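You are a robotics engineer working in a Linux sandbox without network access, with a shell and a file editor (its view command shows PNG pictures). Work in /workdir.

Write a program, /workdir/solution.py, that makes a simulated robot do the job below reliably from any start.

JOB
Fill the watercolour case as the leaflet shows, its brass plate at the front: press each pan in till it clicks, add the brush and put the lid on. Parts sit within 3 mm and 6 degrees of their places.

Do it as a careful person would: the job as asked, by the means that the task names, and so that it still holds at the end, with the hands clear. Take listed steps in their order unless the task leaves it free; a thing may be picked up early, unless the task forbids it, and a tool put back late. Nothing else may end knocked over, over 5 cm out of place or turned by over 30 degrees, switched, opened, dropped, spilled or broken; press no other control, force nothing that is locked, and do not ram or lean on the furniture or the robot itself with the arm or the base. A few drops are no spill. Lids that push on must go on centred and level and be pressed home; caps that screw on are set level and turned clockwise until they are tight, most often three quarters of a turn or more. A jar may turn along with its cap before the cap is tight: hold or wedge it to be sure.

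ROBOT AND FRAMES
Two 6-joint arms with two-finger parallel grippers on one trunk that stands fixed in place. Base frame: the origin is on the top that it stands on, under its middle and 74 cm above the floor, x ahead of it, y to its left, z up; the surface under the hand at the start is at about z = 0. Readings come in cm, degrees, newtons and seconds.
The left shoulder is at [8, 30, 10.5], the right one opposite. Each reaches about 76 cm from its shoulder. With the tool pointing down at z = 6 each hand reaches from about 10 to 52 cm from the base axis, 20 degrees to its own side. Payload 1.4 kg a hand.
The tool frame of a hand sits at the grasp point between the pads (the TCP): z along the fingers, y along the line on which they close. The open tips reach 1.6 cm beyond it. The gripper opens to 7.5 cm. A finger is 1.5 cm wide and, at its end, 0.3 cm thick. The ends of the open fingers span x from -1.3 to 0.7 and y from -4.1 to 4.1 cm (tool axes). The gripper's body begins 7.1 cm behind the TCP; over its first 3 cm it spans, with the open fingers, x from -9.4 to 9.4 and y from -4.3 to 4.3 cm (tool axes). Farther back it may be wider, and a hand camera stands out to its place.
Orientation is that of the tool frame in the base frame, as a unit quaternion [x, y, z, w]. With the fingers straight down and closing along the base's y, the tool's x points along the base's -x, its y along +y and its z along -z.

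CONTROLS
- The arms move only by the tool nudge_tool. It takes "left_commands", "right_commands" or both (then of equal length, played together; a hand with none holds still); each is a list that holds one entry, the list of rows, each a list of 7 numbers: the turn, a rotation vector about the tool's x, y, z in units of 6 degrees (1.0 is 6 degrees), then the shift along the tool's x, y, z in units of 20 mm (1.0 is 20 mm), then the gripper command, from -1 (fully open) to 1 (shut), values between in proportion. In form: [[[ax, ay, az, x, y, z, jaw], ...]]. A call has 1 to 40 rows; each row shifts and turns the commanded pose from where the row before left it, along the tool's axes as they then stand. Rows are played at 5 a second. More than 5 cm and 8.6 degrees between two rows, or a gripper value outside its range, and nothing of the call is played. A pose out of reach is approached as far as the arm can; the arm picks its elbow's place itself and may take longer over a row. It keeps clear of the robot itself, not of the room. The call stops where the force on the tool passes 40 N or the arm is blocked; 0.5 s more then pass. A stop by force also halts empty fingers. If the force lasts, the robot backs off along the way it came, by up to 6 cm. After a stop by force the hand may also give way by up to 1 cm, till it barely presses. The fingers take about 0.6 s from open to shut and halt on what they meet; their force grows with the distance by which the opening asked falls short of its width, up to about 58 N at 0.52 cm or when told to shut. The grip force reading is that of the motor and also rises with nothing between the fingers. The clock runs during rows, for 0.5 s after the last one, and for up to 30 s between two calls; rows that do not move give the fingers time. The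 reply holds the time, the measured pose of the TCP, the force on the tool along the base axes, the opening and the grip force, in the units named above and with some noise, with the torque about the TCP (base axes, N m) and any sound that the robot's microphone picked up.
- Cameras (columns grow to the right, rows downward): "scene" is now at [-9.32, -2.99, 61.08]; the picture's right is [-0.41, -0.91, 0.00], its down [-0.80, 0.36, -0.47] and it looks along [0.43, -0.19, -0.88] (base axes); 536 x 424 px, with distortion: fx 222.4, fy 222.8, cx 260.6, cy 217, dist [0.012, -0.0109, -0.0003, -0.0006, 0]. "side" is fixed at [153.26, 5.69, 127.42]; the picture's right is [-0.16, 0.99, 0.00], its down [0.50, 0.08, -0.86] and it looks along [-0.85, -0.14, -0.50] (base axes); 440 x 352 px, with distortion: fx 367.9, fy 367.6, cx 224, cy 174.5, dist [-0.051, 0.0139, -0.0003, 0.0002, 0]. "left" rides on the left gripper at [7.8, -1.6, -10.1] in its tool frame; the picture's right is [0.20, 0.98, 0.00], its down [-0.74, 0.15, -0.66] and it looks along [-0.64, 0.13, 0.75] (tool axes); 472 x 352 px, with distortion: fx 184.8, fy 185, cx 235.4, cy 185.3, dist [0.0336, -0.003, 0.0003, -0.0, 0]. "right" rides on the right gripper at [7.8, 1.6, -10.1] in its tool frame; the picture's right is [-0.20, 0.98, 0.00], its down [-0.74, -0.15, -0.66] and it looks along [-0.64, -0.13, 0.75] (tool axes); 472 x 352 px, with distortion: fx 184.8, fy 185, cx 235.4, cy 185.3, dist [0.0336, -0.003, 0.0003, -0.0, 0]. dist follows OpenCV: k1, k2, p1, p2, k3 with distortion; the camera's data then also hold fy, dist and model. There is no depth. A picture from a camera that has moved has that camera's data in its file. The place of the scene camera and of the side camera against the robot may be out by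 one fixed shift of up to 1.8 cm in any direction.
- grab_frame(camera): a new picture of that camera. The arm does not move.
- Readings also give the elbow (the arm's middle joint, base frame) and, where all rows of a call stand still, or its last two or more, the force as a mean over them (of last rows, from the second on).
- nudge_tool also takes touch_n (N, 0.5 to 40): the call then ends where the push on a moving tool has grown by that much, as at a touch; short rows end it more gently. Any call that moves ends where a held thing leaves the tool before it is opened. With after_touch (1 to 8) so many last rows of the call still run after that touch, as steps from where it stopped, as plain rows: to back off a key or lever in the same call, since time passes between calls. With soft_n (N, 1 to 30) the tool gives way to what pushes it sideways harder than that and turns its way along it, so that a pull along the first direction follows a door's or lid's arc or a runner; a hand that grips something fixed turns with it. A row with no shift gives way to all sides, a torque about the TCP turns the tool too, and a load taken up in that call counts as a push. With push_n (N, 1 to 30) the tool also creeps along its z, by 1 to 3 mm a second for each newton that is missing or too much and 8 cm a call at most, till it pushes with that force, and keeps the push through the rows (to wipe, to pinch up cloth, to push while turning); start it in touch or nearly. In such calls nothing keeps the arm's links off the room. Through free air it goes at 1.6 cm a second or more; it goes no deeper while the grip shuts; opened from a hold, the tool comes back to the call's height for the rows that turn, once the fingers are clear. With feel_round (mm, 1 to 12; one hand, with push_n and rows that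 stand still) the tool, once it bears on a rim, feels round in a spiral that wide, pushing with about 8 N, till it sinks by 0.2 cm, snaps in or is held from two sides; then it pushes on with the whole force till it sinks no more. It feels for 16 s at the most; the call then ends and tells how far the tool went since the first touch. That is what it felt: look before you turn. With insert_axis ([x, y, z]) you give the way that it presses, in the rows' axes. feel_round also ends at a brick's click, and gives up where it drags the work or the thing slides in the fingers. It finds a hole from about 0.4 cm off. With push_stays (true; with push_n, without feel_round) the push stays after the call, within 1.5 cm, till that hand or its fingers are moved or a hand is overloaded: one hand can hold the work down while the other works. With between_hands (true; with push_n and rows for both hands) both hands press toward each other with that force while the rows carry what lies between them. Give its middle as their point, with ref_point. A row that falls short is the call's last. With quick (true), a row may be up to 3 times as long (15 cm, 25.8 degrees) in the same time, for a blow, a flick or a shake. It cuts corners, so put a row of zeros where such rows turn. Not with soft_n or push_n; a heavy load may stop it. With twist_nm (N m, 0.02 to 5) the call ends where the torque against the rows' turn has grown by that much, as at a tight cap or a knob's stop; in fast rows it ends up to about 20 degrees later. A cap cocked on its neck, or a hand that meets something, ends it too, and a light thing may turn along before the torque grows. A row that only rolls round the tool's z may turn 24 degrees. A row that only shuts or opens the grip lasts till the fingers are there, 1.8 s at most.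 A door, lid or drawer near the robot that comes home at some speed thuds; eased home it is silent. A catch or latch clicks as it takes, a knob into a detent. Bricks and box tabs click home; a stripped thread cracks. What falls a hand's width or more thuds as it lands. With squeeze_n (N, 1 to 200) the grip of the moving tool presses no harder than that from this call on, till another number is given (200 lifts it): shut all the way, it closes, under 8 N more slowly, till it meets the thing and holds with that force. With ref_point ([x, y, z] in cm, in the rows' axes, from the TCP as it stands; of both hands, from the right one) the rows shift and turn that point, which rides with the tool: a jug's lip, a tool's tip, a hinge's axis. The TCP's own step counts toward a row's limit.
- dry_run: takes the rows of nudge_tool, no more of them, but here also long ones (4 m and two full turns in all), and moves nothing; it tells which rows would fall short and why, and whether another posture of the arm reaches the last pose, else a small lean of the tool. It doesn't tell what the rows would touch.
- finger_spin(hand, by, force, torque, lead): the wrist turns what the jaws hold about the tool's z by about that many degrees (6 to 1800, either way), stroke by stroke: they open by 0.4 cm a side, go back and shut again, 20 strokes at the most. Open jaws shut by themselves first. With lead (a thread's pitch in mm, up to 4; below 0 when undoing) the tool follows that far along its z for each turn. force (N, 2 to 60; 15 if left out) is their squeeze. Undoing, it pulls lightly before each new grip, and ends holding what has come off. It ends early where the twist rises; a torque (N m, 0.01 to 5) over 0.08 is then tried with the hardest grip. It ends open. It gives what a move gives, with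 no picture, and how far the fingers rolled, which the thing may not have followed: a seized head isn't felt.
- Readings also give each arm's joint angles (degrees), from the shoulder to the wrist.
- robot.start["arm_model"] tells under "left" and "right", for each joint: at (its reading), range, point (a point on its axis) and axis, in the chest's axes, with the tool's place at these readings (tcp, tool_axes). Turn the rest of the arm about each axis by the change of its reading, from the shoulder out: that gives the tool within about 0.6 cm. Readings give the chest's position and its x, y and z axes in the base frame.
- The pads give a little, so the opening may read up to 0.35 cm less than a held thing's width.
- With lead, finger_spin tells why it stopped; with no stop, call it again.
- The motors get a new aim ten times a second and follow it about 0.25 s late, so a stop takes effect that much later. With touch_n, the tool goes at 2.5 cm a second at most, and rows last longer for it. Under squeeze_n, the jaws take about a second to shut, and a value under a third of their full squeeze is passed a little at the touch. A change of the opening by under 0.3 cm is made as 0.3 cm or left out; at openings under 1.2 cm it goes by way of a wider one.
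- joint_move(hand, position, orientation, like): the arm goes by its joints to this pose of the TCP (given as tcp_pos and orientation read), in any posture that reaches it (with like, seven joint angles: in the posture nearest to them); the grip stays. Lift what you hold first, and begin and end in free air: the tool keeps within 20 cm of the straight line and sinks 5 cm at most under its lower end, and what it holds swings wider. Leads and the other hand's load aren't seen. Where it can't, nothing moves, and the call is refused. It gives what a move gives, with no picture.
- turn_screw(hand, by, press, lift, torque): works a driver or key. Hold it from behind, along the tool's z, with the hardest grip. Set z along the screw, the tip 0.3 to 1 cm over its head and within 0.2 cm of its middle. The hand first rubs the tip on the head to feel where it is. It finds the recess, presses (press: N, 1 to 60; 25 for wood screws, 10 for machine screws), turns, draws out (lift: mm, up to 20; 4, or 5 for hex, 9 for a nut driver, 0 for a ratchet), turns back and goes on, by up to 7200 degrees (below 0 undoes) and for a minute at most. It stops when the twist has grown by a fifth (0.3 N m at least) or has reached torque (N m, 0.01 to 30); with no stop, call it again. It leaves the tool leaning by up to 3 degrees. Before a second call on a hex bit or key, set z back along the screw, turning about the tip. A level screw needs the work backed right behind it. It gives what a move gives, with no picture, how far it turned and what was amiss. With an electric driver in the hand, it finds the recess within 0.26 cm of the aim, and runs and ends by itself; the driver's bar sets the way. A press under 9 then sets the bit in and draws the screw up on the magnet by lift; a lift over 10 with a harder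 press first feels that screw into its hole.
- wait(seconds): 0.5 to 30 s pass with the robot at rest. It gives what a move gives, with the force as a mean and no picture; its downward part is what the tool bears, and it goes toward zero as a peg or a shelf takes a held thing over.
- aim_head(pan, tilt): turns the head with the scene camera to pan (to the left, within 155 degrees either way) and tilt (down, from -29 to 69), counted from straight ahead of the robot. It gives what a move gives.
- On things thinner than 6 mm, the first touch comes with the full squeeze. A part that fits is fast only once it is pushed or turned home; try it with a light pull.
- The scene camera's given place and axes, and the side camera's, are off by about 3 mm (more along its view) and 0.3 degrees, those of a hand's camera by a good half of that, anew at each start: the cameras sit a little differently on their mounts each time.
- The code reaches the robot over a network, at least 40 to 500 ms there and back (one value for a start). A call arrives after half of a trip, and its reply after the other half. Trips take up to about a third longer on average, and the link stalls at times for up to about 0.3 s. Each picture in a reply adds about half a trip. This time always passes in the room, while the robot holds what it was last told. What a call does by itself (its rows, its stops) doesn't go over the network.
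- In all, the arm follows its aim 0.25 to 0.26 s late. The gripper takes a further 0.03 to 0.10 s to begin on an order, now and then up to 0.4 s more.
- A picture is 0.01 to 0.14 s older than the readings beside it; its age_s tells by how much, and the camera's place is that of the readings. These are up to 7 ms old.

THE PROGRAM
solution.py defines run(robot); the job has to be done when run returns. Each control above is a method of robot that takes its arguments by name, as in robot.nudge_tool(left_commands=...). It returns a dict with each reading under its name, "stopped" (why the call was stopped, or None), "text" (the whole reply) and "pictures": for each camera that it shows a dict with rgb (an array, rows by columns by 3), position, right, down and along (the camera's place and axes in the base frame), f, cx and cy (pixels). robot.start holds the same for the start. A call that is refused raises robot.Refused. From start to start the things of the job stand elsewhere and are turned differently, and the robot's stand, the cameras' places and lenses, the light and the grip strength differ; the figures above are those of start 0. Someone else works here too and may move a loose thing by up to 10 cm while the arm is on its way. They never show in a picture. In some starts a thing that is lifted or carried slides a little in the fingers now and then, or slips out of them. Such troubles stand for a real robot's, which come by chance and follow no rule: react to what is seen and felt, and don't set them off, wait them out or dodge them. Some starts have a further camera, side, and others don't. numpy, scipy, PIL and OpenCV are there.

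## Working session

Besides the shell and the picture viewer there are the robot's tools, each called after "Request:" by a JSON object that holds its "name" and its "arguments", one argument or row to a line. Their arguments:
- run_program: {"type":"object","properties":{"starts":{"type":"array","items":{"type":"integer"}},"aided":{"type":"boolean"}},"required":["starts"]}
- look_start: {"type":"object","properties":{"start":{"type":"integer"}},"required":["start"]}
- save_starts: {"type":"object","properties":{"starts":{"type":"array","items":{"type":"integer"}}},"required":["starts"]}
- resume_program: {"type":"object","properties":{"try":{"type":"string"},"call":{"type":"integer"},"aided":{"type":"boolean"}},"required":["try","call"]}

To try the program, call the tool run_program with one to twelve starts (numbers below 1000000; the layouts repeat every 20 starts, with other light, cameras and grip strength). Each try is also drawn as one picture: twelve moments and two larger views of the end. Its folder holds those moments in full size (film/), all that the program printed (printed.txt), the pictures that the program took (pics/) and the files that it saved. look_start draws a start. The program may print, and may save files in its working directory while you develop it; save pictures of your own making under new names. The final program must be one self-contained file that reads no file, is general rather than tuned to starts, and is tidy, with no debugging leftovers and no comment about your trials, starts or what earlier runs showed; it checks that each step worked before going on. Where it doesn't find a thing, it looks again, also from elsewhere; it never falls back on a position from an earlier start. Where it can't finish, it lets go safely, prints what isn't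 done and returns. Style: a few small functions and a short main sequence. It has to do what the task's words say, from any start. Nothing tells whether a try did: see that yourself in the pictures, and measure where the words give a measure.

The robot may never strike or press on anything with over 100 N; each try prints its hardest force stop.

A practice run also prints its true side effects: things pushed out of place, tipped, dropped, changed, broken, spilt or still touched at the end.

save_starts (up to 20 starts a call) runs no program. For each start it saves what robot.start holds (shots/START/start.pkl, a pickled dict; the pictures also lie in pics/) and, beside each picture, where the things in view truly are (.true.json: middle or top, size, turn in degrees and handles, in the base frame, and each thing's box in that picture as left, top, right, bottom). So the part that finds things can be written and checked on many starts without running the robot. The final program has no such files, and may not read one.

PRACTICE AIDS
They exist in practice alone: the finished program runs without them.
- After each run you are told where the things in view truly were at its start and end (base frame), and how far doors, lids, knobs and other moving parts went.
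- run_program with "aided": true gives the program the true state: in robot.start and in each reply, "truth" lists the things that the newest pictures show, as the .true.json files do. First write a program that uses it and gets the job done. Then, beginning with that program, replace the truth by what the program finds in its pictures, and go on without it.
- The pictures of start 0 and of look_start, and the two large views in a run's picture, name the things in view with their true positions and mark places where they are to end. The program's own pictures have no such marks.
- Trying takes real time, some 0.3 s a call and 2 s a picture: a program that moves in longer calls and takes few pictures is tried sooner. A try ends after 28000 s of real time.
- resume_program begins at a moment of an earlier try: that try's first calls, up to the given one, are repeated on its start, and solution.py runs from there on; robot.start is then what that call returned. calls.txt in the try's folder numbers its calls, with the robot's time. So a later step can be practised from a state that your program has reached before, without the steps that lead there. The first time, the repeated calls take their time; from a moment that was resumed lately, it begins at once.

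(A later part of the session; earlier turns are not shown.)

Request:
{"name": "run_program", "arguments": {
  "starts": [43,58,45,46,49,53],
  "aided": true
}}

```text
start 43: the program ran to its end; ended at 290 s after 155 calls; force stops 0; side effects: none; picture: runs/020_start43/film.png
truly, at the start (base frame, cm): watercolour case middle [36.3, -19.5, 1.9], turned -99.0 degrees; round watercolour brush middle [33.4, -60.5, 2.2], turned -82.0 degrees; clear case lid middle [31.8, -48.0, 2.7], turned 8.0 degrees; teal watercolour pan middle [27.0, 17.5, 1.9], turned -90.0 degrees; red watercolour pan middle [27.0, 11.5, 1.9], turned -90.0 degrees; black watercolour pan middle [27.0, 5.5, 1.9], turned -90.0 degrees; yellow watercolour pan middle [27.0, -0.5, 1.9], turned -90.0 degrees; brown watercolour pan middle [35.5, 17.5, 1.9], turned -90.0 degrees; blue watercolour pan middle [35.5, 11.5, 1.9], turned -90.0 degrees; white watercolour pan middle [35.5, 5.5, 1.9], turned -90.0 degrees; purple watercolour pan middle [35.5, -0.5, 1.9], turned -90.0 degrees; orange watercolour pan middle [44.0, 17.5, 1.9], turned -90.0 degrees; grey watercolour pan middle [44.0, 11.5, 1.9], turned -90.0 degrees; green watercolour pan middle [44.0, 5.5, 1.9], turned -90.0 degrees; pink watercolour pan middle [42.6, -1.1, 1.9], turned -91.0 degrees; watercolour case leaflet middle [61.6, -20.8, 13.3], turned -88.0 degrees
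truly, at the end (base frame, cm): watercolour case middle [36.3, -19.5, 1.9], turned -99.0 degrees; round watercolour brush middle [33.4, -60.5, 2.2], turned -82.0 degrees; clear case lid middle [31.8, -48.0, 2.7], turned 8.0 degrees; teal watercolour pan middle [27.0, 17.5, 1.9], turned -90.0 degrees; red watercolour pan middle [27.0, 11.5, 1.9], turned -90.0 degrees; black watercolour pan middle [27.0, 5.5, 1.9], turned -90.0 degrees; yellow watercolour pan middle [34.3, -4.5, 1.5], turned 88.0 degrees; brown watercolour pan middle [35.5, 17.5, 1.9], turned -90.0 degrees; blue watercolour pan middle [35.5, 11.5, 1.9], turned -90.0 degrees; white watercolour pan middle [35.5, 5.5, 1.9], turned -90.0 degrees; purple watercolour pan middle [35.5, -0.5, 1.9], turned -90.0 degrees; orange watercolour pan middle [44.0, 17.5, 1.9], turned -90.0 degrees; grey watercolour pan middle [44.0, 11.5, 1.9], turned -90.0 degrees; green watercolour pan middle [44.0, 5.5, 1.9], turned -90.0 degrees; pink watercolour pan middle [42.6, -1.1, 1.9], turned -91.0 degrees; lid rest board middle [32.1, -50.7, 1.1], turned -82.0 degrees
Mishap: injected drop.
Mishap: the yellow pan was not found.
Mishap: the yellow pan was not found.
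Mishap: the yellow pan was not found.
Mishap: the yellow pan was not found.
Mishap: the yellow pan was not found.
Mishap: the yellow pan was not found.
Mishap: the yellow pan was not found.
Not done: the white pan, the yellow pan, the orange pan, the red pan, the pink pan, the purple pan, the blue pan, the teal pan, the green pan, the brown pan, the grey pan, the black pan, the brush, the lid, because the yellow pan was not found.

start 58: the program ran to its end; ended at 641 s after 343 calls; force stops 0; side effects: none; picture: runs/020_start58/film.png
truly, at the start (base frame, cm): watercolour case middle [29.1, -9.7, 1.9], turned -91.0 degrees; round watercolour brush middle [34.0, -48.2, 2.2], turned -84.0 degrees; clear case lid middle [32.7, -35.6, 2.7], turned 6.0 degrees; teal watercolour pan middle [26.1, 28.9, 1.9], turned -17.0 degrees; red watercolour pan middle [24.7, 23.0, 1.9], turned -88.0 degrees; black watercolour pan middle [24.9, 17.0, 1.9], turned -88.0 degrees; yellow watercolour pan middle [25.1, 11.0, 1.9], turned -88.0 degrees; brown watercolour pan middle [33.0, 29.3, 1.9], turned -88.0 degrees; blue watercolour pan middle [33.2, 23.3, 1.9], turned -88.0 degrees; white watercolour pan middle [33.4, 17.3, 1.9], turned -88.0 degrees; purple watercolour pan middle [33.6, 11.3, 1.9], turned -88.0 degrees; orange watercolour pan middle [41.5, 29.6, 1.9], turned -88.0 degrees; grey watercolour pan middle [41.7, 23.6, 1.9], turned -88.0 degrees; green watercolour pan middle [41.9, 17.6, 1.9], turned -88.0 degrees; pink watercolour pan middle [42.1, 11.6, 1.9], turned -88.0 degrees; paint pan board middle [33.3, 20.3, 0.5], turned -88.0 degrees
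truly, at the end (base frame, cm): watercolour case middle [27.8, -10.0, 1.9], turned -80.0 degrees; round watercolour brush middle [34.0, -48.2, 2.2], turned -84.0 degrees; clear case lid middle [32.7, -35.6, 2.7], turned 6.0 degrees; teal watercolour pan middle [26.1, 28.9, 1.9], turned -17.0 degrees; red watercolour pan middle [24.7, 23.0, 1.9], turned -88.0 degrees; black watercolour pan middle [24.9, 17.0, 1.9], turned -88.0 degrees; yellow watercolour pan middle [30.7, -3.8, 2.2], turned -80.0 degrees; brown watercolour pan middle [33.0, 29.3, 1.9], turned -88.0 degrees; blue watercolour pan middle [33.2, 23.3, 1.9], turned -88.0 degrees; white watercolour pan middle [30.0, 0.0, 2.2], turned -80.0 degrees; purple watercolour pan middle [33.2, -14.1, 2.5], turned -2.0 degrees; orange watercolour pan middle [31.3, -7.5, 2.2], turned -80.0 degrees; grey watercolour pan middle [41.7, 23.6, 1.9], turned -88.0 degrees; green watercolour pan middle [41.9, 17.6, 1.9], turned -88.0 degrees; pink watercolour pan middle [42.1, 11.6, 1.9], turned -88.0 degrees; paint pan board middle [33.3, 20.3, 0.5], turned -88.0 degrees
Mishap: the yellow pan did not click.
Mishap: the fingers did not close on it.
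Mishap: injected drop.
Mishap: the purple pan was not found.
Mishap: the purple pan was not found.
Mishap: the purple pan was not found.
Mishap: the purple pan was not found.
Mishap: the purple pan was not found.
Mishap: the purple pan was not found.
Mishap: the purple pan was not found.
Not done: the red pan, the pink pan, the purple pan, the blue pan, the teal pan, the green pan, the brown pan, the grey pan, the black pan, the brush, the lid, because the purple pan was not found.

start 45: the program ran to its end; ended at 1331 s after 958 calls; force stops 0; side effects: none; picture: runs/020_start45/film.png
truly, at the start (base frame, cm): watercolour case middle [29.6, -19.4, 1.9], turned 169.0 degrees; round watercolour brush middle [28.1, -61.5, 2.2], turned -95.0 degrees; clear case lid middle [29.2, -48.9, 2.7], turned -5.0 degrees; teal watercolour pan middle [21.9, 19.6, 1.9], turned -92.0 degrees; red watercolour pan middle [21.7, 13.6, 1.9], turned -92.0 degrees; black watercolour pan middle [21.5, 7.6, 1.9], turned -92.0 degrees; yellow watercolour pan middle [21.3, 1.6, 1.9], turned -92.0 degrees; brown watercolour pan middle [30.4, 19.3, 1.9], turned -92.0 degrees; blue watercolour pan middle [30.2, 13.3, 1.9], turned -92.0 degrees; white watercolour pan middle [30.0, 7.3, 1.9], turned -92.0 degrees; purple watercolour pan middle [29.8, 1.3, 1.9], turned -92.0 degrees; orange watercolour pan middle [40.4, 19.8, 1.9], turned -3.0 degrees; grey watercolour pan middle [38.7, 13.0, 1.9], turned -92.0 degrees; green watercolour pan middle [38.5, 7.0, 1.9], turned -92.0 degrees; pink watercolour pan middle [38.3, 1.0, 1.9], turned -92.0 degrees; watercolour case leaflet middle [57.1, -20.3, 13.3], turned -90.0 degrees
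truly, at the end (base frame, cm): watercolour case middle [28.3, -19.8, 1.9], turned -91.0 degrees; round watercolour brush middle [28.4, -19.9, 2.7], turned 0.0 degrees; clear case lid middle [28.4, -19.9, 5.2], turned 89.0 degrees; teal watercolour pan middle [24.7, -14.1, 2.2], turned -91.0 degrees; red watercolour pan middle [32.2, -21.8, 2.2], turned -90.0 degrees; black watercolour pan middle [24.5, -29.3, 2.2], turned -91.0 degrees; yellow watercolour pan middle [32.3, -14.2, 2.2], turned -91.0 degrees; brown watercolour pan middle [24.6, -21.7, 2.2], turned -91.0 degrees; blue watercolour pan middle [24.7, -10.1, 2.7], turned -100.0 degrees; white watercolour pan middle [32.3, -10.4, 2.2], turned -91.0 degrees; purple watercolour pan middle [32.1, -29.4, 2.2], turned -90.0 degrees; orange watercolour pan middle [32.2, -18.0, 2.2], turned 89.0 degrees; grey watercolour pan middle [24.5, -25.5, 2.2], turned -90.0 degrees; green watercolour pan middle [24.6, -17.9, 2.2], turned -91.0 degrees; pink watercolour pan middle [32.1, -25.6, 2.2], turned -90.0 degrees; lid rest board middle [29.0, -51.7, 1.1], turned -95.0 degrees
Mishap: the orange pan did not click.
Mishap: the fingers did not close on it.
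Mishap: the purple pan did not click.
Mishap: the teal pan did not click.
Mishap: injected drop.
Mishap: injected drop.
Mishap: injected drop.
Mishap: the lid is not home.
Mishap: the lid is not home.
Mishap: the lid is not home.
Mishap: the lid is not home.
Mishap: the lid is not home.
Mishap: the lid is not home.
Mishap: the lid is not home.
Mishap: the lid is not home.
Not done: the lid, because the lid is not home.

start 46: the program ran to its end; ended at 817 s after 508 calls; force stops 0; side effects: none; picture: runs/020_start46/film.png
truly, at the start (base frame, cm): watercolour case middle [30.0, -18.3, 1.9], turned -90.0 degrees; round watercolour brush middle [25.5, -56.0, 2.2], turned -95.0 degrees; clear case lid middle [26.7, -43.4, 2.7], turned -5.0 degrees; teal watercolour pan middle [21.4, 19.5, 1.9], turned -91.0 degrees; red watercolour pan middle [21.2, 13.5, 1.9], turned -91.0 degrees; black watercolour pan middle [21.1, 7.5, 1.9], turned -91.0 degrees; yellow watercolour pan middle [20.9, 1.5, 1.9], turned -91.0 degrees; brown watercolour pan middle [28.9, 20.2, 1.9], turned 0.0 degrees; blue watercolour pan middle [29.7, 13.3, 1.9], turned -91.0 degrees; white watercolour pan middle [29.6, 7.3, 1.9], turned -91.0 degrees; purple watercolour pan middle [29.4, 1.3, 1.9], turned -91.0 degrees; orange watercolour pan middle [38.4, 19.1, 1.9], turned -91.0 degrees; grey watercolour pan middle [39.4, 12.4, 1.9], turned 98.0 degrees; green watercolour pan middle [38.1, 7.1, 1.9], turned -91.0 degrees; pink watercolour pan middle [37.9, 1.1, 1.9], turned -91.0 degrees; watercolour case leaflet middle [56.9, -15.6, 13.3], turned -90.0 degrees
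truly, at the end (base frame, cm): watercolour case middle [30.1, -18.3, 1.9], turned -90.0 degrees; round watercolour brush middle [25.5, -56.0, 2.2], turned -95.0 degrees; clear case lid middle [26.7, -43.4, 2.7], turned -5.0 degrees; teal watercolour pan middle [21.4, 19.5, 1.9], turned -91.0 degrees; red watercolour pan middle [21.2, 13.5, 1.9], turned -91.0 degrees; black watercolour pan middle [21.1, 7.5, 1.9], turned -91.0 degrees; yellow watercolour pan middle [33.9, -12.6, 2.2], turned -90.0 degrees; brown watercolour pan middle [28.9, 20.2, 1.9], turned 0.0 degrees; blue watercolour pan middle [29.7, 13.3, 1.9], turned -91.0 degrees; white watercolour pan middle [33.9, -8.8, 2.2], turned -90.0 degrees; purple watercolour pan middle [34.0, -27.8, 2.2], turned -89.0 degrees; orange watercolour pan middle [33.9, -16.4, 2.2], turned -90.0 degrees; grey watercolour pan middle [39.4, 12.4, 1.9], turned 98.0 degrees; green watercolour pan middle [38.1, 7.1, 1.9], turned -91.0 degrees; pink watercolour pan middle [33.9, -23.9, 2.7], turned 46.0 degrees; lid rest board middle [26.5, -46.1, 1.1], turned -95.0 degrees
Mishap: injected drop.
Mishap: injected drop.
Mishap: the pink pan did not click.
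Mishap: the pink pan did not click.
Mishap: the pink pan did not click.
Mishap: the pink pan did not click.
Mishap: the pink pan did not click.
Mishap: the pink pan did not click.
Mishap: the pink pan did not click.
Mishap: the pink pan did not click.
Not done: the red pan, the pink pan, the blue pan, the teal pan, the green pan, the brown pan, the grey pan, the black pan, the brush, the lid, because the pink pan did not click.

start 49: the program ran to its end; ended at 306 s after 192 calls; force stops 0; side effects: none; picture: runs/020_start49/film.png
truly, at the start (base frame, cm): watercolour case middle [29.1, -19.9, 1.9], turned -98.0 degrees; round watercolour brush middle [23.2, -59.6, 2.2], turned -102.0 degrees; clear case lid middle [25.1, -48.6, 2.7], turned -10.0 degrees; teal watercolour pan middle [22.0, 17.5, 1.9], turned -90.0 degrees; red watercolour pan middle [22.0, 11.5, 1.9], turned -90.0 degrees; black watercolour pan middle [22.0, 5.5, 1.9], turned -90.0 degrees; yellow watercolour pan middle [23.3, -0.9, 1.9], turned -10.0 degrees; brown watercolour pan middle [30.5, 17.5, 1.9], turned -90.0 degrees; blue watercolour pan middle [30.5, 11.5, 1.9], turned -90.0 degrees; white watercolour pan middle [31.3, 5.6, 1.9], turned 39.0 degrees; purple watercolour pan middle [30.5, -0.5, 1.9], turned -90.0 degrees; orange watercolour pan middle [39.0, 17.5, 1.9], turned -90.0 degrees; grey watercolour pan middle [39.0, 11.5, 1.9], turned -90.0 degrees; green watercolour pan middle [39.0, 5.5, 1.9], turned -90.0 degrees; pink watercolour pan middle [40.2, -1.9, 1.9], turned -29.0 degrees; watercolour case leaflet middle [55.9, -19.4, 13.3], turned -90.0 degrees
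truly, at the end (base frame, cm): watercolour case middle [29.1, -19.9, 1.9], turned -98.0 degrees; round watercolour brush middle [23.2, -59.6, 2.2], turned -102.0 degrees; clear case lid middle [25.1, -48.6, 2.7], turned -10.0 degrees; teal watercolour pan middle [22.0, 17.5, 1.9], turned -90.0 degrees; red watercolour pan middle [22.0, 11.5, 1.9], turned -90.0 degrees; black watercolour pan middle [22.0, 5.5, 1.9], turned -90.0 degrees; yellow watercolour pan middle [33.8, -14.8, 2.2], turned -98.0 degrees; brown watercolour pan middle [30.5, 17.5, 1.9], turned -90.0 degrees; blue watercolour pan middle [30.5, 11.5, 1.9], turned -90.0 degrees; white watercolour pan middle [34.3, -11.1, 2.2], turned 82.0 degrees; purple watercolour pan middle [31.7, -29.9, 2.2], turned -97.0 degrees; orange watercolour pan middle [33.2, -18.6, 2.2], turned -98.0 degrees; grey watercolour pan middle [39.0, 11.5, 1.9], turned -90.0 degrees; green watercolour pan middle [39.0, 5.5, 1.9], turned -90.0 degrees; pink watercolour pan middle [34.3, -22.7, 2.7], turned -79.0 degrees; lid rest board middle [25.1, -50.0, 1.1], turned -102.0 degrees
Mishap: injected drop.
Mishap: the pink pan is out of reach.
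Mishap: the pink pan is out of reach.
Mishap: the pink pan is out of reach.
Mishap: the pink pan is out of reach.
Mishap: the pink pan is out of reach.
Mishap: the pink pan is out of reach.
Mishap: the pink pan is out of reach.
Not done: the red pan, the pink pan, the blue pan, the teal pan, the green pan, the brown pan, the grey pan, the black pan, the brush, the lid, because the pink pan is out of reach.

start 53: the program ran to its end; ended at 1367 s after 757 calls; force stops 1, the hardest at 40 N; side effects: none; picture: runs/020_start53/film.png
truly, at the start (base frame, cm): watercolour case middle [27.5, -20.3, 1.9], turned -164.0 degrees; round watercolour brush middle [33.9, -57.1, 2.2], turned -90.0 degrees; clear case lid middle [33.8, -44.4, 2.7], turned 0.0 degrees; teal watercolour pan middle [27.0, 19.0, 1.9], turned -90.0 degrees; red watercolour pan middle [28.3, 12.8, 1.9], turned 66.0 degrees; black watercolour pan middle [26.9, 7.0, 1.9], turned -90.0 degrees; yellow watercolour pan middle [26.9, 1.0, 1.9], turned -90.0 degrees; brown watercolour pan middle [35.5, 19.0, 1.9], turned -90.0 degrees; blue watercolour pan middle [35.4, 13.0, 1.9], turned -90.0 degrees; white watercolour pan middle [35.4, 7.0, 1.9], turned -90.0 degrees; purple watercolour pan middle [35.4, 1.0, 1.9], turned -90.0 degrees; orange watercolour pan middle [44.0, 18.9, 1.9], turned -90.0 degrees; grey watercolour pan middle [43.9, 12.9, 1.9], turned -90.0 degrees; green watercolour pan middle [43.9, 6.9, 1.9], turned -90.0 degrees; pink watercolour pan middle [42.3, 1.7, 1.9], turned 7.0 degrees; watercolour case leaflet middle [59.6, -25.8, 13.3], turned -91.0 degrees
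truly, at the end (base frame, cm): watercolour case middle [29.0, -18.8, 1.9], turned -90.0 degrees; round watercolour brush middle [29.1, -18.8, 2.7], turned 180.0 degrees; clear case lid middle [29.2, -18.8, 5.0], turned 90.0 degrees; teal watercolour pan middle [25.3, -13.1, 2.2], turned -90.0 degrees; red watercolour pan middle [32.9, -20.7, 2.2], turned 90.0 degrees; black watercolour pan middle [25.3, -28.3, 2.2], turned -90.0 degrees; yellow watercolour pan middle [32.9, -13.1, 2.2], turned -91.0 degrees; brown watercolour pan middle [25.3, -20.7, 2.2], turned -90.0 degrees; blue watercolour pan middle [25.3, -9.3, 2.2], turned -91.0 degrees; white watercolour pan middle [32.9, -9.3, 2.2], turned -90.0 degrees; purple watercolour pan middle [32.9, -28.3, 2.2], turned -90.0 degrees; orange watercolour pan middle [32.9, -16.9, 2.2], turned -90.0 degrees; grey watercolour pan middle [25.3, -24.5, 2.2], turned -90.0 degrees; green watercolour pan middle [25.3, -16.9, 2.2], turned -91.0 degrees; pink watercolour pan middle [32.9, -24.5, 2.2], turned 90.0 degrees; lid rest board middle [33.8, -47.2, 1.1], turned -90.0 degrees
Mishap: injected drop.
Mishap: the white pan did not click.
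Mishap: the white pan did not click.
Mishap: injected drop.
Mishap: injected drop.
Mishap: stopped in row 3 (right hand): the force on the tool passed its limit at 40 N (the readings are from after the stop); the commanded pose is now the measured one.
Mishap: the grey pan did not click.
Mishap: injected drop.
Done: the pans are clicked in, the brush is in and the lid is on.
```

```bash
cd /workdir && ls runs | tail -20 && wc -l src/*.py && cat src/d_job.py
```

```text
018_start18
018_start2
019_start43
019_start44
019_start45
019_start46
019_start47
019_start48
019_start49
019_start50
019_start51
019_start53
019_start56
019_start58
020_start43
020_start45
020_start46
020_start49
020_start53
020_start58
   78 src/a_geo.py
   76 src/b_mod.py
  174 src/b_vis.py
   69 src/b_w_find.py
  253 src/c_arm.py
  553 src/d_job.py
 1203 total
# ---------------------------------------------------------------- keeping track of the things

WORKPLACE = np.array([28.0, -15.0])   # the middle of the area in which the search begins
CASE_HALF, PAN_HALF = np.array([12.5, 8.8]), np.array([PAN_WIDTH, PAN_LENGTH]) / 2


def clearances(where, half, points):
    """How far each point is outside a level rectangle with these half sides."""
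    own = abs(apply(inv(level(where)), points)[:, :2]) - half
    return norm(np.maximum(own, 0), axis=1) + np.minimum(own.max(1), 0)


def facing(thing, like):
    """Of the two poses of a thing that looks the same turned round, the one nearer to like."""
    return thing if thing[:3, 0] @ like[:3, 0] > 0 else thing @ turn("Z", 180)


class Bench:
    """The two arms and the last known poses of the things."""

    def __init__(self, robot):
        self.robot, self.left, self.right = robot, Arm(robot, "left"), Arm(robot, "right")
        self.right.home = self.right.eased(grip(26, -52, 9, -20))
        self.head_error = np.zeros(3)
        self.case = self.lid = self.brush = None
        self.pans = {}       # the loose ones
        self.cells = []      # where pans lay at first, on their board
        self.seated = []
        self.mishaps = 0     # in the present step
        self.strays = []     # where a hand last let go of something in such a mishap
        self.unclicked = False   # whether the last pan was left in its pocket without a click

    def overview(self):
        """Takes the arms aside and gives the head camera's picture."""
        self.left.rest()
        self.right.rest()
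        picture = Picture(self.robot.grab_frame(camera="scene")["pictures"]["scene"])
        picture.place[:3, 3] -= self.head_error
        picture.hide(self.left.solids(self.left.reading) + self.right.solids(self.right.reading), 0)
        return picture

    def views(self, near):
        """Pictures from the right hand, from several spots round a place."""
        foot = self.right.base * [1, 1, 0]
        for x, y, roll in ((0, 0, 0), (0, 0, 70), (0, 0, -70), (-9, 0, 0), (9, 0, 0), (0, 10, 0), (0, -10, 0)):
            x, y = near + [x, y] - foot[:2]
            bearing, radius = np.clip(np.degrees(np.arctan2(y, x)), -65, 60), np.clip(np.hypot(x, y), 21, 40)
            self.right.travel(pose(foot) @ turn("Z", bearing) @ grip(radius, 0, 10, -roll))
            yield self.right.look()

    def seek(self, name, find, places, pictures=()):
        """Looks for a thing round each of the places, first in the given pictures and then with the right hand."""
        for near in places:
            for picture in itertools.chain(pictures, self.views(near)):
                found = find(picture, near, 24)
                if found is not None:
                    return found
        raise Trouble(f"the {name} was not found")

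    def find_case(self, picture, near, radius):
        return find_case(picture, near, radius, case_model(self.seated))

    def find_pan(self, picture, near, radius, colour):
        """In a hand's picture; neither another pan nor an empty pocket will do."""
        for guess in pan_guesses(picture, near, radius, colour, 0):
            pan = best_fit(picture, [guess], pan_model(colour), (4, 4, 6, 1, 1, .8), 1, .4)
            if (pan is not None and pan[2, 3] > (.7 if self.in_case(pan) else -.8)
                    and all(norm((pan - other)[:3, 3]) > 1.5 for other in self.other_pans(colour))):
                return pan
        return None

    def survey(self):
        """Finds the case and the loose pans anew."""
        picture = self.overview()
        case = self.seek("case", self.find_case, [WORKPLACE if self.case is None else self.case[:2, 3]], [picture])
        self.case = flat(*case[:2, 3], 0, yaw_of(case))
        picture.hide(placed(case, case_model()), 1)
        if self.lid is not None:
            picture.hide(placed(self.lid, [block(both(13), both(9), (0, 1), DARK)]), 1)
        near = np.mean([cell[:2, 3] for cell in self.cells], 0) if self.cells else case[:2, 3] + [0, 28]
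        self.pans = {colour: pan for colour in PAINTS if colour not in self.seated
                     for pan in pan_guesses(picture, near, 23, colour, .2)[:1]}
        return case

    def sight_case(self, picture, around=()):
        """Fits the case in the right hand's picture, and makes sure that the fit is not out by a pocket."""
        solids = case_model(self.seated)
        case, share = fit(picture, self.case, solids, (2, 2, 2, 1, 1, 1), 1.8, around)
        if share < .5 or np.argmin([picture.mismatch(placed(case @ shift(x), solids)) for x in (0, *both(PITCH))]):
            raise Trouble("the case is not where it was")
        return case

    def true_up(self, picture):
        """Trues the right arm against the case, and keeps the head camera in step with it."""
        case = self.right.learn(self.sight_case(picture), 0, (.3, .3, .1))
        self.head_error[:2] += (self.case - case)[:2, 3] / 2
        self.case = case

    def align(self):
        """Finds the case with the right hand, and measures how far off the head camera sees it."""
        before, arm = self.survey(), self.right
        self.case = arm.learn(self.seek("case", self.find_case, [before[:2, 3]]), 0, (.3, .3, .1))
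        arm.travel(grip(*self.case[:2, 3], 7, 80))
        by_hand = arm.learn(self.sight_case(arm.look()), 0, (.3, .3, .1))
        if apart(before, self.survey()) > .6:
            raise Trouble("the case was moved")
        self.case, self.head_error = by_hand, self.head_error + (before - by_hand)[:3, 3]

    def sight_held(self, solids, play):
        """Fits what the right hand holds, and the case under it."""
        arm = self.right
        picture = arm.look()
        thing, share = fit(picture, arm.tool() @ arm.held, solids, play, .7, placed(self.case, case_model(self.seated)))
        if share > .4:
            arm.held = inv(arm.tool()) @ thing
        picture.hide(placed(arm.tool() @ arm.held, solids), 2)
        self.true_up(picture)

    def in_case(self, thing):
        return clearances(self.case, CASE_HALF, [thing[:3, 3]])[0] < 0

    def other_pans(self, colour):
        return [pan for other, pan in self.pans.items() if other != colour] + [self.case @ pocket(c) for c in self.seated]

    def room(self, points, colour):
        """How far these points are from the other pans and the case's walls, where those stand higher."""
        height = points[:, 2].min()
        rooms = [clearances(pan, PAN_HALF, points) for pan in self.other_pans(colour) if pan[2, 3] + PAN_HEIGHT > height]
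        if height < WALL:
            rooms.append(abs(clearances(self.case, CASE_HALF - .4, points)) - .4)
        return np.min(rooms, initial=3)


def sight(arm, thing, solids, play, name):
    """Fits a thing that should be near this pose in a new picture from the hand."""
    thing, share = fit(arm.look(), thing, solids, play, .8)
    if share < .4:
        raise Trouble(f"the {name} is not where it was")
    return thing


def get_bearings(bench):
    """Trues the arms and the head camera against the case, and finds the lid, the brush and the pans."""
    for arm in (bench.left, bench.right):
        arm.calibrate(bench.robot.start["pictures"][arm.hand])
    bench.align()
    bench.lid = bench.seek("lid", find_lid, [bench.case[:2, 3] - [0, 27]], [bench.overview()])
    bench.brush = bench.seek("brush", find_brush, [bench.lid[:2, 3] - [0, 10]])
    bench.survey()
    bench.cells = list(bench.pans.values())


# ---------------------------------------------------------------- the case

PAN_GRIP = 1.1   # how high above a pan's foot the fingertips take it, so that they stay clear of the steel plate
LEANS = (-6, -13, -20)


def brush_grip(bench, case, margin):
    """A grip that reaches both the brush and its place in the case, or None."""
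    arm = bench.right
    holds = [grip(x, 0, -.5, yaw, lean) for lean in (0, 10, -10, 20, -20) for x in (0, 1.5) for yaw in (0, 180)]
    holds = [hold for hold in holds if arm.slack(bench.brush @ hold) > -2.5
             and all(arm.reaches(case @ shift(z=z) @ hold, margin) for z in (CRADLE, 6))]
    return max(holds, key=lambda hold: min(arm.slack(bench.brush @ hold), 1), default=None)


def workable(bench, case, margin):
    """Whether the brass plate is at the front and the right hand reaches all places in the case."""
    places = [case @ pocket(colour) @ grip(0, 0, PAN_GRIP, 180, LEANS[1]) for colour in PAINTS if colour not in bench.seated]
    return (abs(wrap(yaw_of(case) + 90)) < 30 and all(bench.right.reaches(place, margin) for place in places)
            and brush_grip(bench, case, margin) is not None)


def better_place(bench):
    """A workable pose for the case, near the present one and clear of the boards."""
    x, y = bench.case[:2, 3]
    pans = [pan[:3, 3] for pan in bench.cells + list(bench.pans.values())]
    rim = edge_points(placed(bench.lid, [block(*map(both, CASE_HALF), (0, .1), DARK)]), 1)[0]

    def cost(case):
        room = min(clearances(case, CASE_HALF, pans).min() - 3.5, clearances(case, CASE_HALF, rim).min() - 1.5)
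        return apart(case, bench.case) + abs(yaw_of(case) + 90) / 10 + 10 * max(2 - room, 0)

    places = itertools.product(np.arange(24, max(x, 30) + 1), y + np.arange(-12, 13), [0], (-90, -80, -70))
    for case in sorted(itertools.starmap(flat, places), key=cost):
        if workable(bench, case, 2):
            return case
    raise Trouble("there is no room for the case")


def shift_case(bench, goal):
    """Takes the case by a wall and carries it to the goal, or as far toward it as the wrist turns."""
    arm, start = bench.right, level(bench.case)
    way, angle = goal[:3, 3] - start[:3, 3], wrap(yaw_of(goal) - yaw_of(start))
    walls = [(0, -8.4, 0), (0, 8.4, 0), (12.1, 0, 90), (-12.1, 0, 90)]
    for part, (x, y, yaw), flip in itertools.product((1, .6, .3), walls, (0, 180)):
        hold = grip(x, y, PLATE + .4, yaw + flip)
        stations = [pose(way * t) @ start @ turn("Z", angle * t) for t in np.linspace(0, part, 7)]
        if all(arm.reaches(shift(z=2) @ station @ hold, 1.5) for station in stations):
            break
    else:
        raise Trouble("no wall of the case is within reach")
    arm.gap = 2.6
    for go, height in ((arm.travel, 4), (arm.move, 2.5)):
        go(shift(z=height) @ bench.case @ hold)
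        bench.true_up(arm.look())
    arm.settle(shift(z=2.2) @ bench.case @ hold, .4)
    arm.take(bench.case, hold, .78, 200)
    arm.held = None   # after a mishap it is let go where it is
    arm.move(*[shift(z=2.5) @ station @ hold for station in stations], step=1, free=False)
    arm.move(stations[-1] @ hold, step=.7, free=False)
    arm.release(1.8)
    bench.case = stations[-1]


def ready_case(bench):
    """Looks at everything anew, and sets the case so that it can be worked on."""
    if bench.mishaps in (3, 6):
        bench.align()
    bench.survey()
    for _ in range(4):
        if workable(bench, bench.case, .7):
            return
        shift_case(bench, better_place(bench))
        bench.survey()
    raise Trouble("the case could not be set straight")


def fit_in(bench, seat, solids, half, way, lift, play):
    """Dips a corner of the held thing into its seat in the case, draws it against the rim, levels it and presses.

    way says which corner, and lift how much higher the opposite sides are meanwhile. Tells whether it went in.
    """
    arm, corner, slopes = bench.right, shift(*way * half), way * np.degrees(lift / half / 2)

    def at(x, y, z, pitch=1, roll=1):
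        tilt = corner @ turn("XY", [-roll * slopes[1], pitch * slopes[0]]) @ inv(corner)
        return bench.case @ seat @ shift(*way * [x, y], z) @ tilt @ inv(arm.held)

    for go, height in ((arm.travel, 3.8), (arm.move, 2.2)):
        go(at(-.35, -.35, height))
        bench.sight_held(solids, play)
    arm.settle(at(-.35, -.35, 2.1), .35)
    arm.settle(at(-.35, -.35, .9), (.17, .17, .3))
    for station in ((-.35, -.35, -.1), (.6, .6, -.35), (.6, .5, -.4, 1, 0), (.5, .1, -.6, 0, 0)):
        arm.move(at(*station), step=.5, free=False)
    inside = (inv(bench.case @ seat) @ arm.tool() @ arm.held)[2, 3] < .4
    arm.press(at(0, 0, 0, 0, 0), 23 if inside else 10)
    return inside or arm.clicked


# ---------------------------------------------------------------- the pans

def pan_width(hold):
    return PAN_LENGTH if abs(hold[1, 1]) > .7 else PAN_WIDTH


def finger_room(bench, colour, pan, hold):
    tips = [(x, side * (pan_width(hold) / 2 + .9), TIP) for x in (-.8, 0, .7) for side in (-1, 1)]
    return bench.room(apply(pan @ hold, tips), colour)


def pan_grips(bench, arm, colour, pan, yaws=(0, 180), leans=LEANS, margin=1.5):
    """The grips that reach a pan and leave room for the fingers; yaws 0 and 180 take it by its ends."""
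    holds = [grip(0, 0, PAN_GRIP, yaw, lean) for lean in leans for yaw in yaws]
    if arm is bench.right and apart(pan, bench.left.home) < 18:
        return []
    return [hold for hold in holds if arm.reaches(pan @ hold, margin) and finger_room(bench, colour, pan, hold) > .35]


def take_pan(bench, arm, colour, hold):
    """Picks a pan up, and gives the pose that it had."""
    pan = bench.pans[colour]
    arm.gap = pan_width(hold) + 1.4
    arm.travel(shift(z=3.8) @ pan @ hold)
    seen = bench.find_pan(arm.look(), pan[:2, 3], 4, colour)
    if seen is None:
        raise Trouble(f"the {colour} pan is not where it was")
    pan = facing(seen, pan)
    if tilt_of(pan) < 9 and any(apart(pan, cell) < 2 for cell in bench.cells):
        pan = level(arm.learn(pan, BOARD, (2, 2, .2)))
    for height in (2.4, 1.4):
        arm.move(shift(z=height) @ settled(pan) @ hold)
        pan = settled(sight(arm, settled(pan), pan_model(colour), (.7, .7, 4, .6, .6, .3), f"{colour} pan"))
    arm.settle(shift(z=1.3) @ pan @ hold, (.35, .35, .6))
    arm.take(pan, hold, pan_width(hold) - .1)
    return pan


def free_cell(bench, arm, colour, hold):
    """A free place on the board that this arm reaches, and from which the right hand can take the pan by its ends."""
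    outline = [(x, y, 0) for x in both(PAN_HALF[0]) for y in both(PAN_HALF[1])] + [(0, 0, 0)]
    spots = [flat(*cell[:2, 3], BOARD, yaw) for cell in bench.cells for yaw in (90, -90)]
    spots = [spot for spot in spots if bench.room(apply(spot, outline), colour) > 1 and not bench.in_case(spot)
             and arm.reaches(spot @ hold, 1) and pan_grips(bench, bench.right, colour, spot)]
    return min(spots, key=lambda spot: apart(spot, bench.case) / 3 - bench.room(apply(spot, outline), colour), default=None)


def bring_pan_near(bench, colour):
    """Moves a pan that the right hand cannot take by its ends to where it can."""
    pan = bench.pans[colour]

    def strain(option):
        arm, hold = option
        roll, lean = abs(arm.joints(pan @ hold)[5]), tilt_of(hold @ turn("X", 180))
        return roll / 60 + lean / 20 - min(finger_room(bench, colour, pan, hold), 1) - 2 * min(arm.slack(pan @ hold), 2)

    options = [(arm, hold) for arm in (bench.left, bench.right)
               for hold in pan_grips(bench, arm, colour, pan, (90, 270, 0, 180), LEANS + (8,), -2)]
    for arm, hold in sorted(options, key=strain):
        spot = free_cell(bench, arm, colour, hold)
        if spot is not None:
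            (bench.left if arm is bench.right else bench.right).rest()
            error = (take_pan(bench, arm, colour, hold) - pan)[:3, 3] * [1, 1, 0]
            return arm.set_down(pose(error * (norm(error) < 2.5)) @ spot @ inv(arm.held))
    raise Trouble(f"the {colour} pan is out of reach")


def pick_pan(bench, colour):
    """Gets a pan into the right hand, by its ends."""
    search = bench.mishaps % 2 and bench.strays
    for _ in range(3):
        ready_case(bench)
        if search or colour not in bench.pans:
            found = bench.seek(f"{colour} pan", lambda *view: bench.find_pan(*view, colour), bench.strays or [bench.case[:2, 3]])
            bench.pans[colour], search = settled(found), False
        holds = pan_grips(bench, bench.right, colour, bench.pans[colour])
        if holds:
            return take_pan(bench, bench.right, colour, holds[0])
        bring_pan_near(bench, colour)
    raise Trouble(f"the {colour} pan could not be brought within reach")


def take_from_pocket(bench, colour):
    """Grips a pan that was let go at its pocket, and may lie on the rim."""
    arm, hold = bench.right, grip(0, 0, PAN_GRIP, 180, LEANS[0])
    ready_case(bench)
    arm.gap, bench.unclicked = PAN_LENGTH + 1.3, False
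    arm.travel(shift(z=3) @ bench.case @ pocket(colour) @ hold)
    bench.true_up(arm.look())
    arm.settle(shift(z=1.8) @ bench.case @ pocket(colour) @ hold, .3)
    arm.take(shift(z=.3) @ bench.case @ pocket(colour), hold, PAN_LENGTH - .1)


def press_with_fingertips(bench, colour):
    """For a pan that slides in the grip before it clicks."""
    arm, hold = bench.right, pocket(colour) @ grip(0, 0, PAN_HEIGHT, 180, LEANS[1])
    arm.travel(shift(z=2.5) @ bench.case @ hold)
    bench.true_up(arm.look())
    arm.gap = 2.2
    arm.settle(shift(z=1.2) @ bench.case @ hold, .3)
    arm.move(bench.case @ hold, step=1, free=False)
    arm.press(bench.case @ hold, 26)
    arm.rise()


def insert_pan(bench, colour):
    arm, seat = bench.right, pocket(colour)
    (take_from_pocket if bench.unclicked else pick_pan)(bench, colour)
    arm.held = facing(arm.held, inv(grip(yaw=180)))
    for side in (1, -1):
        way = np.array([-np.sign(seat[0, 3]), side * (-1) ** bench.mishaps])
        if fit_in(bench, seat, pan_model(colour), PAN_HALF, way, .4, (.3, 8, .3, .6, .05, .4)):
            break
    bench.strays, bench.unclicked = [arm.tool()[:2, 3]], not arm.clicked
    arm.release()


def add_pan(bench, colour):
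    """The click tells that a pan is home."""
    for step in (insert_pan, press_with_fingertips):
        if not bench.right.clicked:
            step(bench, colour)
    if not bench.right.clicked:
        raise Trouble(f"the {colour} pan did not click")
    bench.seated.append(colour)
    bench.right.clicked = bench.unclicked = False


# ---------------------------------------------------------------- the brush and the lid

BRUSH_SEAT = shift(z=CRADLE)


def take_brush(bench):
    arm, solids = bench.right, brush_model()
    bench.brush = brush = bench.seek("brush", find_brush, bench.strays + [bench.brush[:2, 3]])
    hold = brush_grip(bench, bench.case, 0)
    if hold is None:
        raise Trouble("the brush is out of reach")
    arm.gap = 2 if bench.in_case(brush) else 3
    arm.travel(shift(z=4.5) @ level(brush) @ hold @ shift(3))   # from here both ends show
    brush = sight(arm, brush, solids, (.1, 2, 2, 1, .6, .6), "brush")
    arm.move(shift(z=1.8) @ level(brush) @ hold)
    brush = sight(arm, brush, solids, (.1, .3, 2, .03, .5, .03), "brush")
    arm.settle(shift(z=1.4) @ level(brush) @ hold, (.4, .13, .4))
    arm.take(brush, inv(brush) @ level(brush) @ hold, 1.0, 25)


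def brush_offset(bench):
    """Checks from the side that the brush lies in its cradles, and tells how far it is off along them."""
    arm, solids = bench.right, case_model(bench.seated)
    arm.travel(bench.case @ grip(0, -2, 6.5, 90))
    picture = arm.look()
    case = bench.sight_case(picture)
    bench.brush, share = fit(picture, case @ BRUSH_SEAT, brush_model(), (.1, 2, 3, 1, .5, .5), 1, placed(case, solids))
    miss = untwist(inv(case @ BRUSH_SEAT) @ bench.brush)
    if share < .5 or norm(miss[:3]) > 3 or abs(miss[4]) > .25 or miss[5] > .45:
        raise Trouble("the brush is not in its cradles")
    return miss[3]


def slide_brush(bench, laid, offset):
    """Takes the brush again where the hand laid it, and slides it to the middle."""
    arm = bench.right
    arm.gap = 2
    arm.travel(shift(z=2) @ laid)
    arm.settle(shift(z=1.2) @ laid, (.4, .15, .4))
    arm.take(bench.brush, inv(bench.brush) @ laid, 1.0, 25)
    arm.settle(pose(-offset * bench.case[:3, 0]) @ shift(z=.1) @ arm.tool(), (.05, .25, .25))


def add_brush(bench):
    """Lays the brush in its cradles, with the bristles to the right."""
    arm = bench.right

    def at(height):
        return shift(z=height) @ bench.case @ BRUSH_SEAT @ inv(arm.held)

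    ready_case(bench)
    take_brush(bench)
    for go, height in ((arm.travel, 3.2), (arm.move, 1.6)):
        go(at(height))
        bench.sight_held(brush_model(), (.1, 1, .5, .03, .05, .03))
    arm.settle(at(1.2), (.2, .15, .3))
    arm.settle(at(.25), (.1, .3, .25))
    arm.move(at(-.1), step=.3, free=False)
    laid, bench.strays = arm.tool(), [arm.tool()[:2, 3]]
    for tolerance in (.1, .12, .15, .18):
        arm.release(.6)
        offset = brush_offset(bench)
        if abs(offset) < tolerance:
            return
        slide_brush(bench, laid, offset)
    raise Trouble("the brush is not centred")


def take_lid(bench):
    """Takes the lid by its knob, and gives the seat in the case that suits this grip."""
    arm = bench.right
    bench.lid = lid = bench.seek("lid", find_lid, bench.strays + [bench.lid[:2, 3]])
    options = [(grip(z=1.3, yaw=yaw), shift(z=WALL - LIP) @ turn("Z", flip)) for yaw in range(0, 360, 15) for flip in (0, 180)]

    def strain(option):
        tools = [place @ option[0] for place in (lid, bench.case @ option[1])]
        return max(abs(arm.joints(tool)[5]) + 180 * (not arm.reaches(tool, 1)) for tool in tools)

    hold, seat = min(options, key=strain)
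    arm.gap = 5
    for go, height in ((arm.travel, 4.5), (arm.move, 2.7)):
        go(shift(z=height) @ lid @ hold)
        lid = sight(arm, lid, lid_model(), (2, 2, 2, 1, 1, 1), "lid")
    arm.take(lid, hold, 2.85)
    arm.move(shift(z=5) @ arm.tool())
    return seat


def lid_is_home(bench, seat):
    """Whether the lid is centred with none of its corners on the rim; looks from another side if it does not show well."""
    arm, solids = bench.right, lid_model()
    outline = [(x, y, 0) for x in both(CASE_HALF[0]) for y in both(CASE_HALF[1])]
    for yaw in (30, 90, 150):
        arm.travel(bench.case @ grip(z=10.7, yaw=yaw))
        picture = arm.look()
        with suppress(Trouble):
            case = bench.sight_case(picture, placed(bench.case @ seat, solids))
            lid, share = fit(picture, case @ seat, solids, (2, 2, 2, .5, .5, .5), .8, placed(case, case_model(bench.seated)))
            if share > .45:
                return apply(inv(case @ seat) @ lid, outline)[:, 2].max() < .38 and apart(lid, case) < .3
    return False


def add_lid(bench):
    arm = bench.right
    if bench.strays:   # the lid may lie on the case, which then must not be carried
        bench.survey()
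    else:
        ready_case(bench)
    seat = take_lid(bench)
    fit_in(bench, seat, lid_model(), CASE_HALF - .85, np.array([1, 1]) * (-1) ** bench.mishaps, .6, (2, 2, 2, .2, .2, .2))
    bench.strays = [arm.tool()[:2, 3]]
    arm.release(2)
    arm.move(shift(z=4) @ arm.tool())
    if not lid_is_home(bench, seat):
        raise Trouble("the lid is not home")


# ---------------------------------------------------------------- the job

def let_go(bench):
    """After a mishap: puts back what a hand still holds, and opens it."""
    for arm in (bench.left, bench.right):
        if arm.gap == 0:
            with suppress(Trouble):
                if arm.held is not None:
                    arm.set_down(arm.taken_at)
            with suppress(Trouble):
                arm.release(1.2 if arm.gap == 0 else 0)
            bench.strays = [arm.tool()[:2, 3]]


def attempt(step, bench, *colour):
    """Does a step, and begins it afresh after a mishap."""
    bench.mishaps, bench.strays = 0, []
    while True:
        try:
            return step(bench, *colour)
        except Trouble as trouble:
            print(f"Mishap: {trouble}.")
            let_go(bench)
            bench.mishaps += 1
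            if bench.mishaps == 8:
                raise


def easiest_first(bench, colours):
    """Pans that the right hand can take at once come first: they leave room on the board for the others."""
    def effort(colour):
        pan = bench.pans.get(colour, bench.case)
        return not pan_grips(bench, bench.right, colour, pan), apart(pan, pose(bench.right.base))

    return sorted(colours, key=effort)


def run(robot):
    bench, colours = Bench(robot), list(PAINTS)
    to_do = [f"the {colour} pan" for colour in colours] + ["the brush", "the lid"]
    try:
        attempt(get_bearings, bench)
        for first in range(0, len(colours), 3):   # the leaflet adds three pans in each of its steps
            for colour in easiest_first(bench, colours[first:first + 3]):
                attempt(add_pan, bench, colour)
                to_do.remove(f"the {colour} pan")
        for step in (add_brush, add_lid):
            attempt(step, bench)
            to_do.pop(0)
        print("Done: the pans are clicked in, the brush is in and the lid is on.")
    except Trouble as trouble:
        print(f"Not done: {', '.join(to_do)}, because {trouble}.")
    for arm in (bench.left, bench.right):
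        with suppress(Trouble):
            arm.rest()
```

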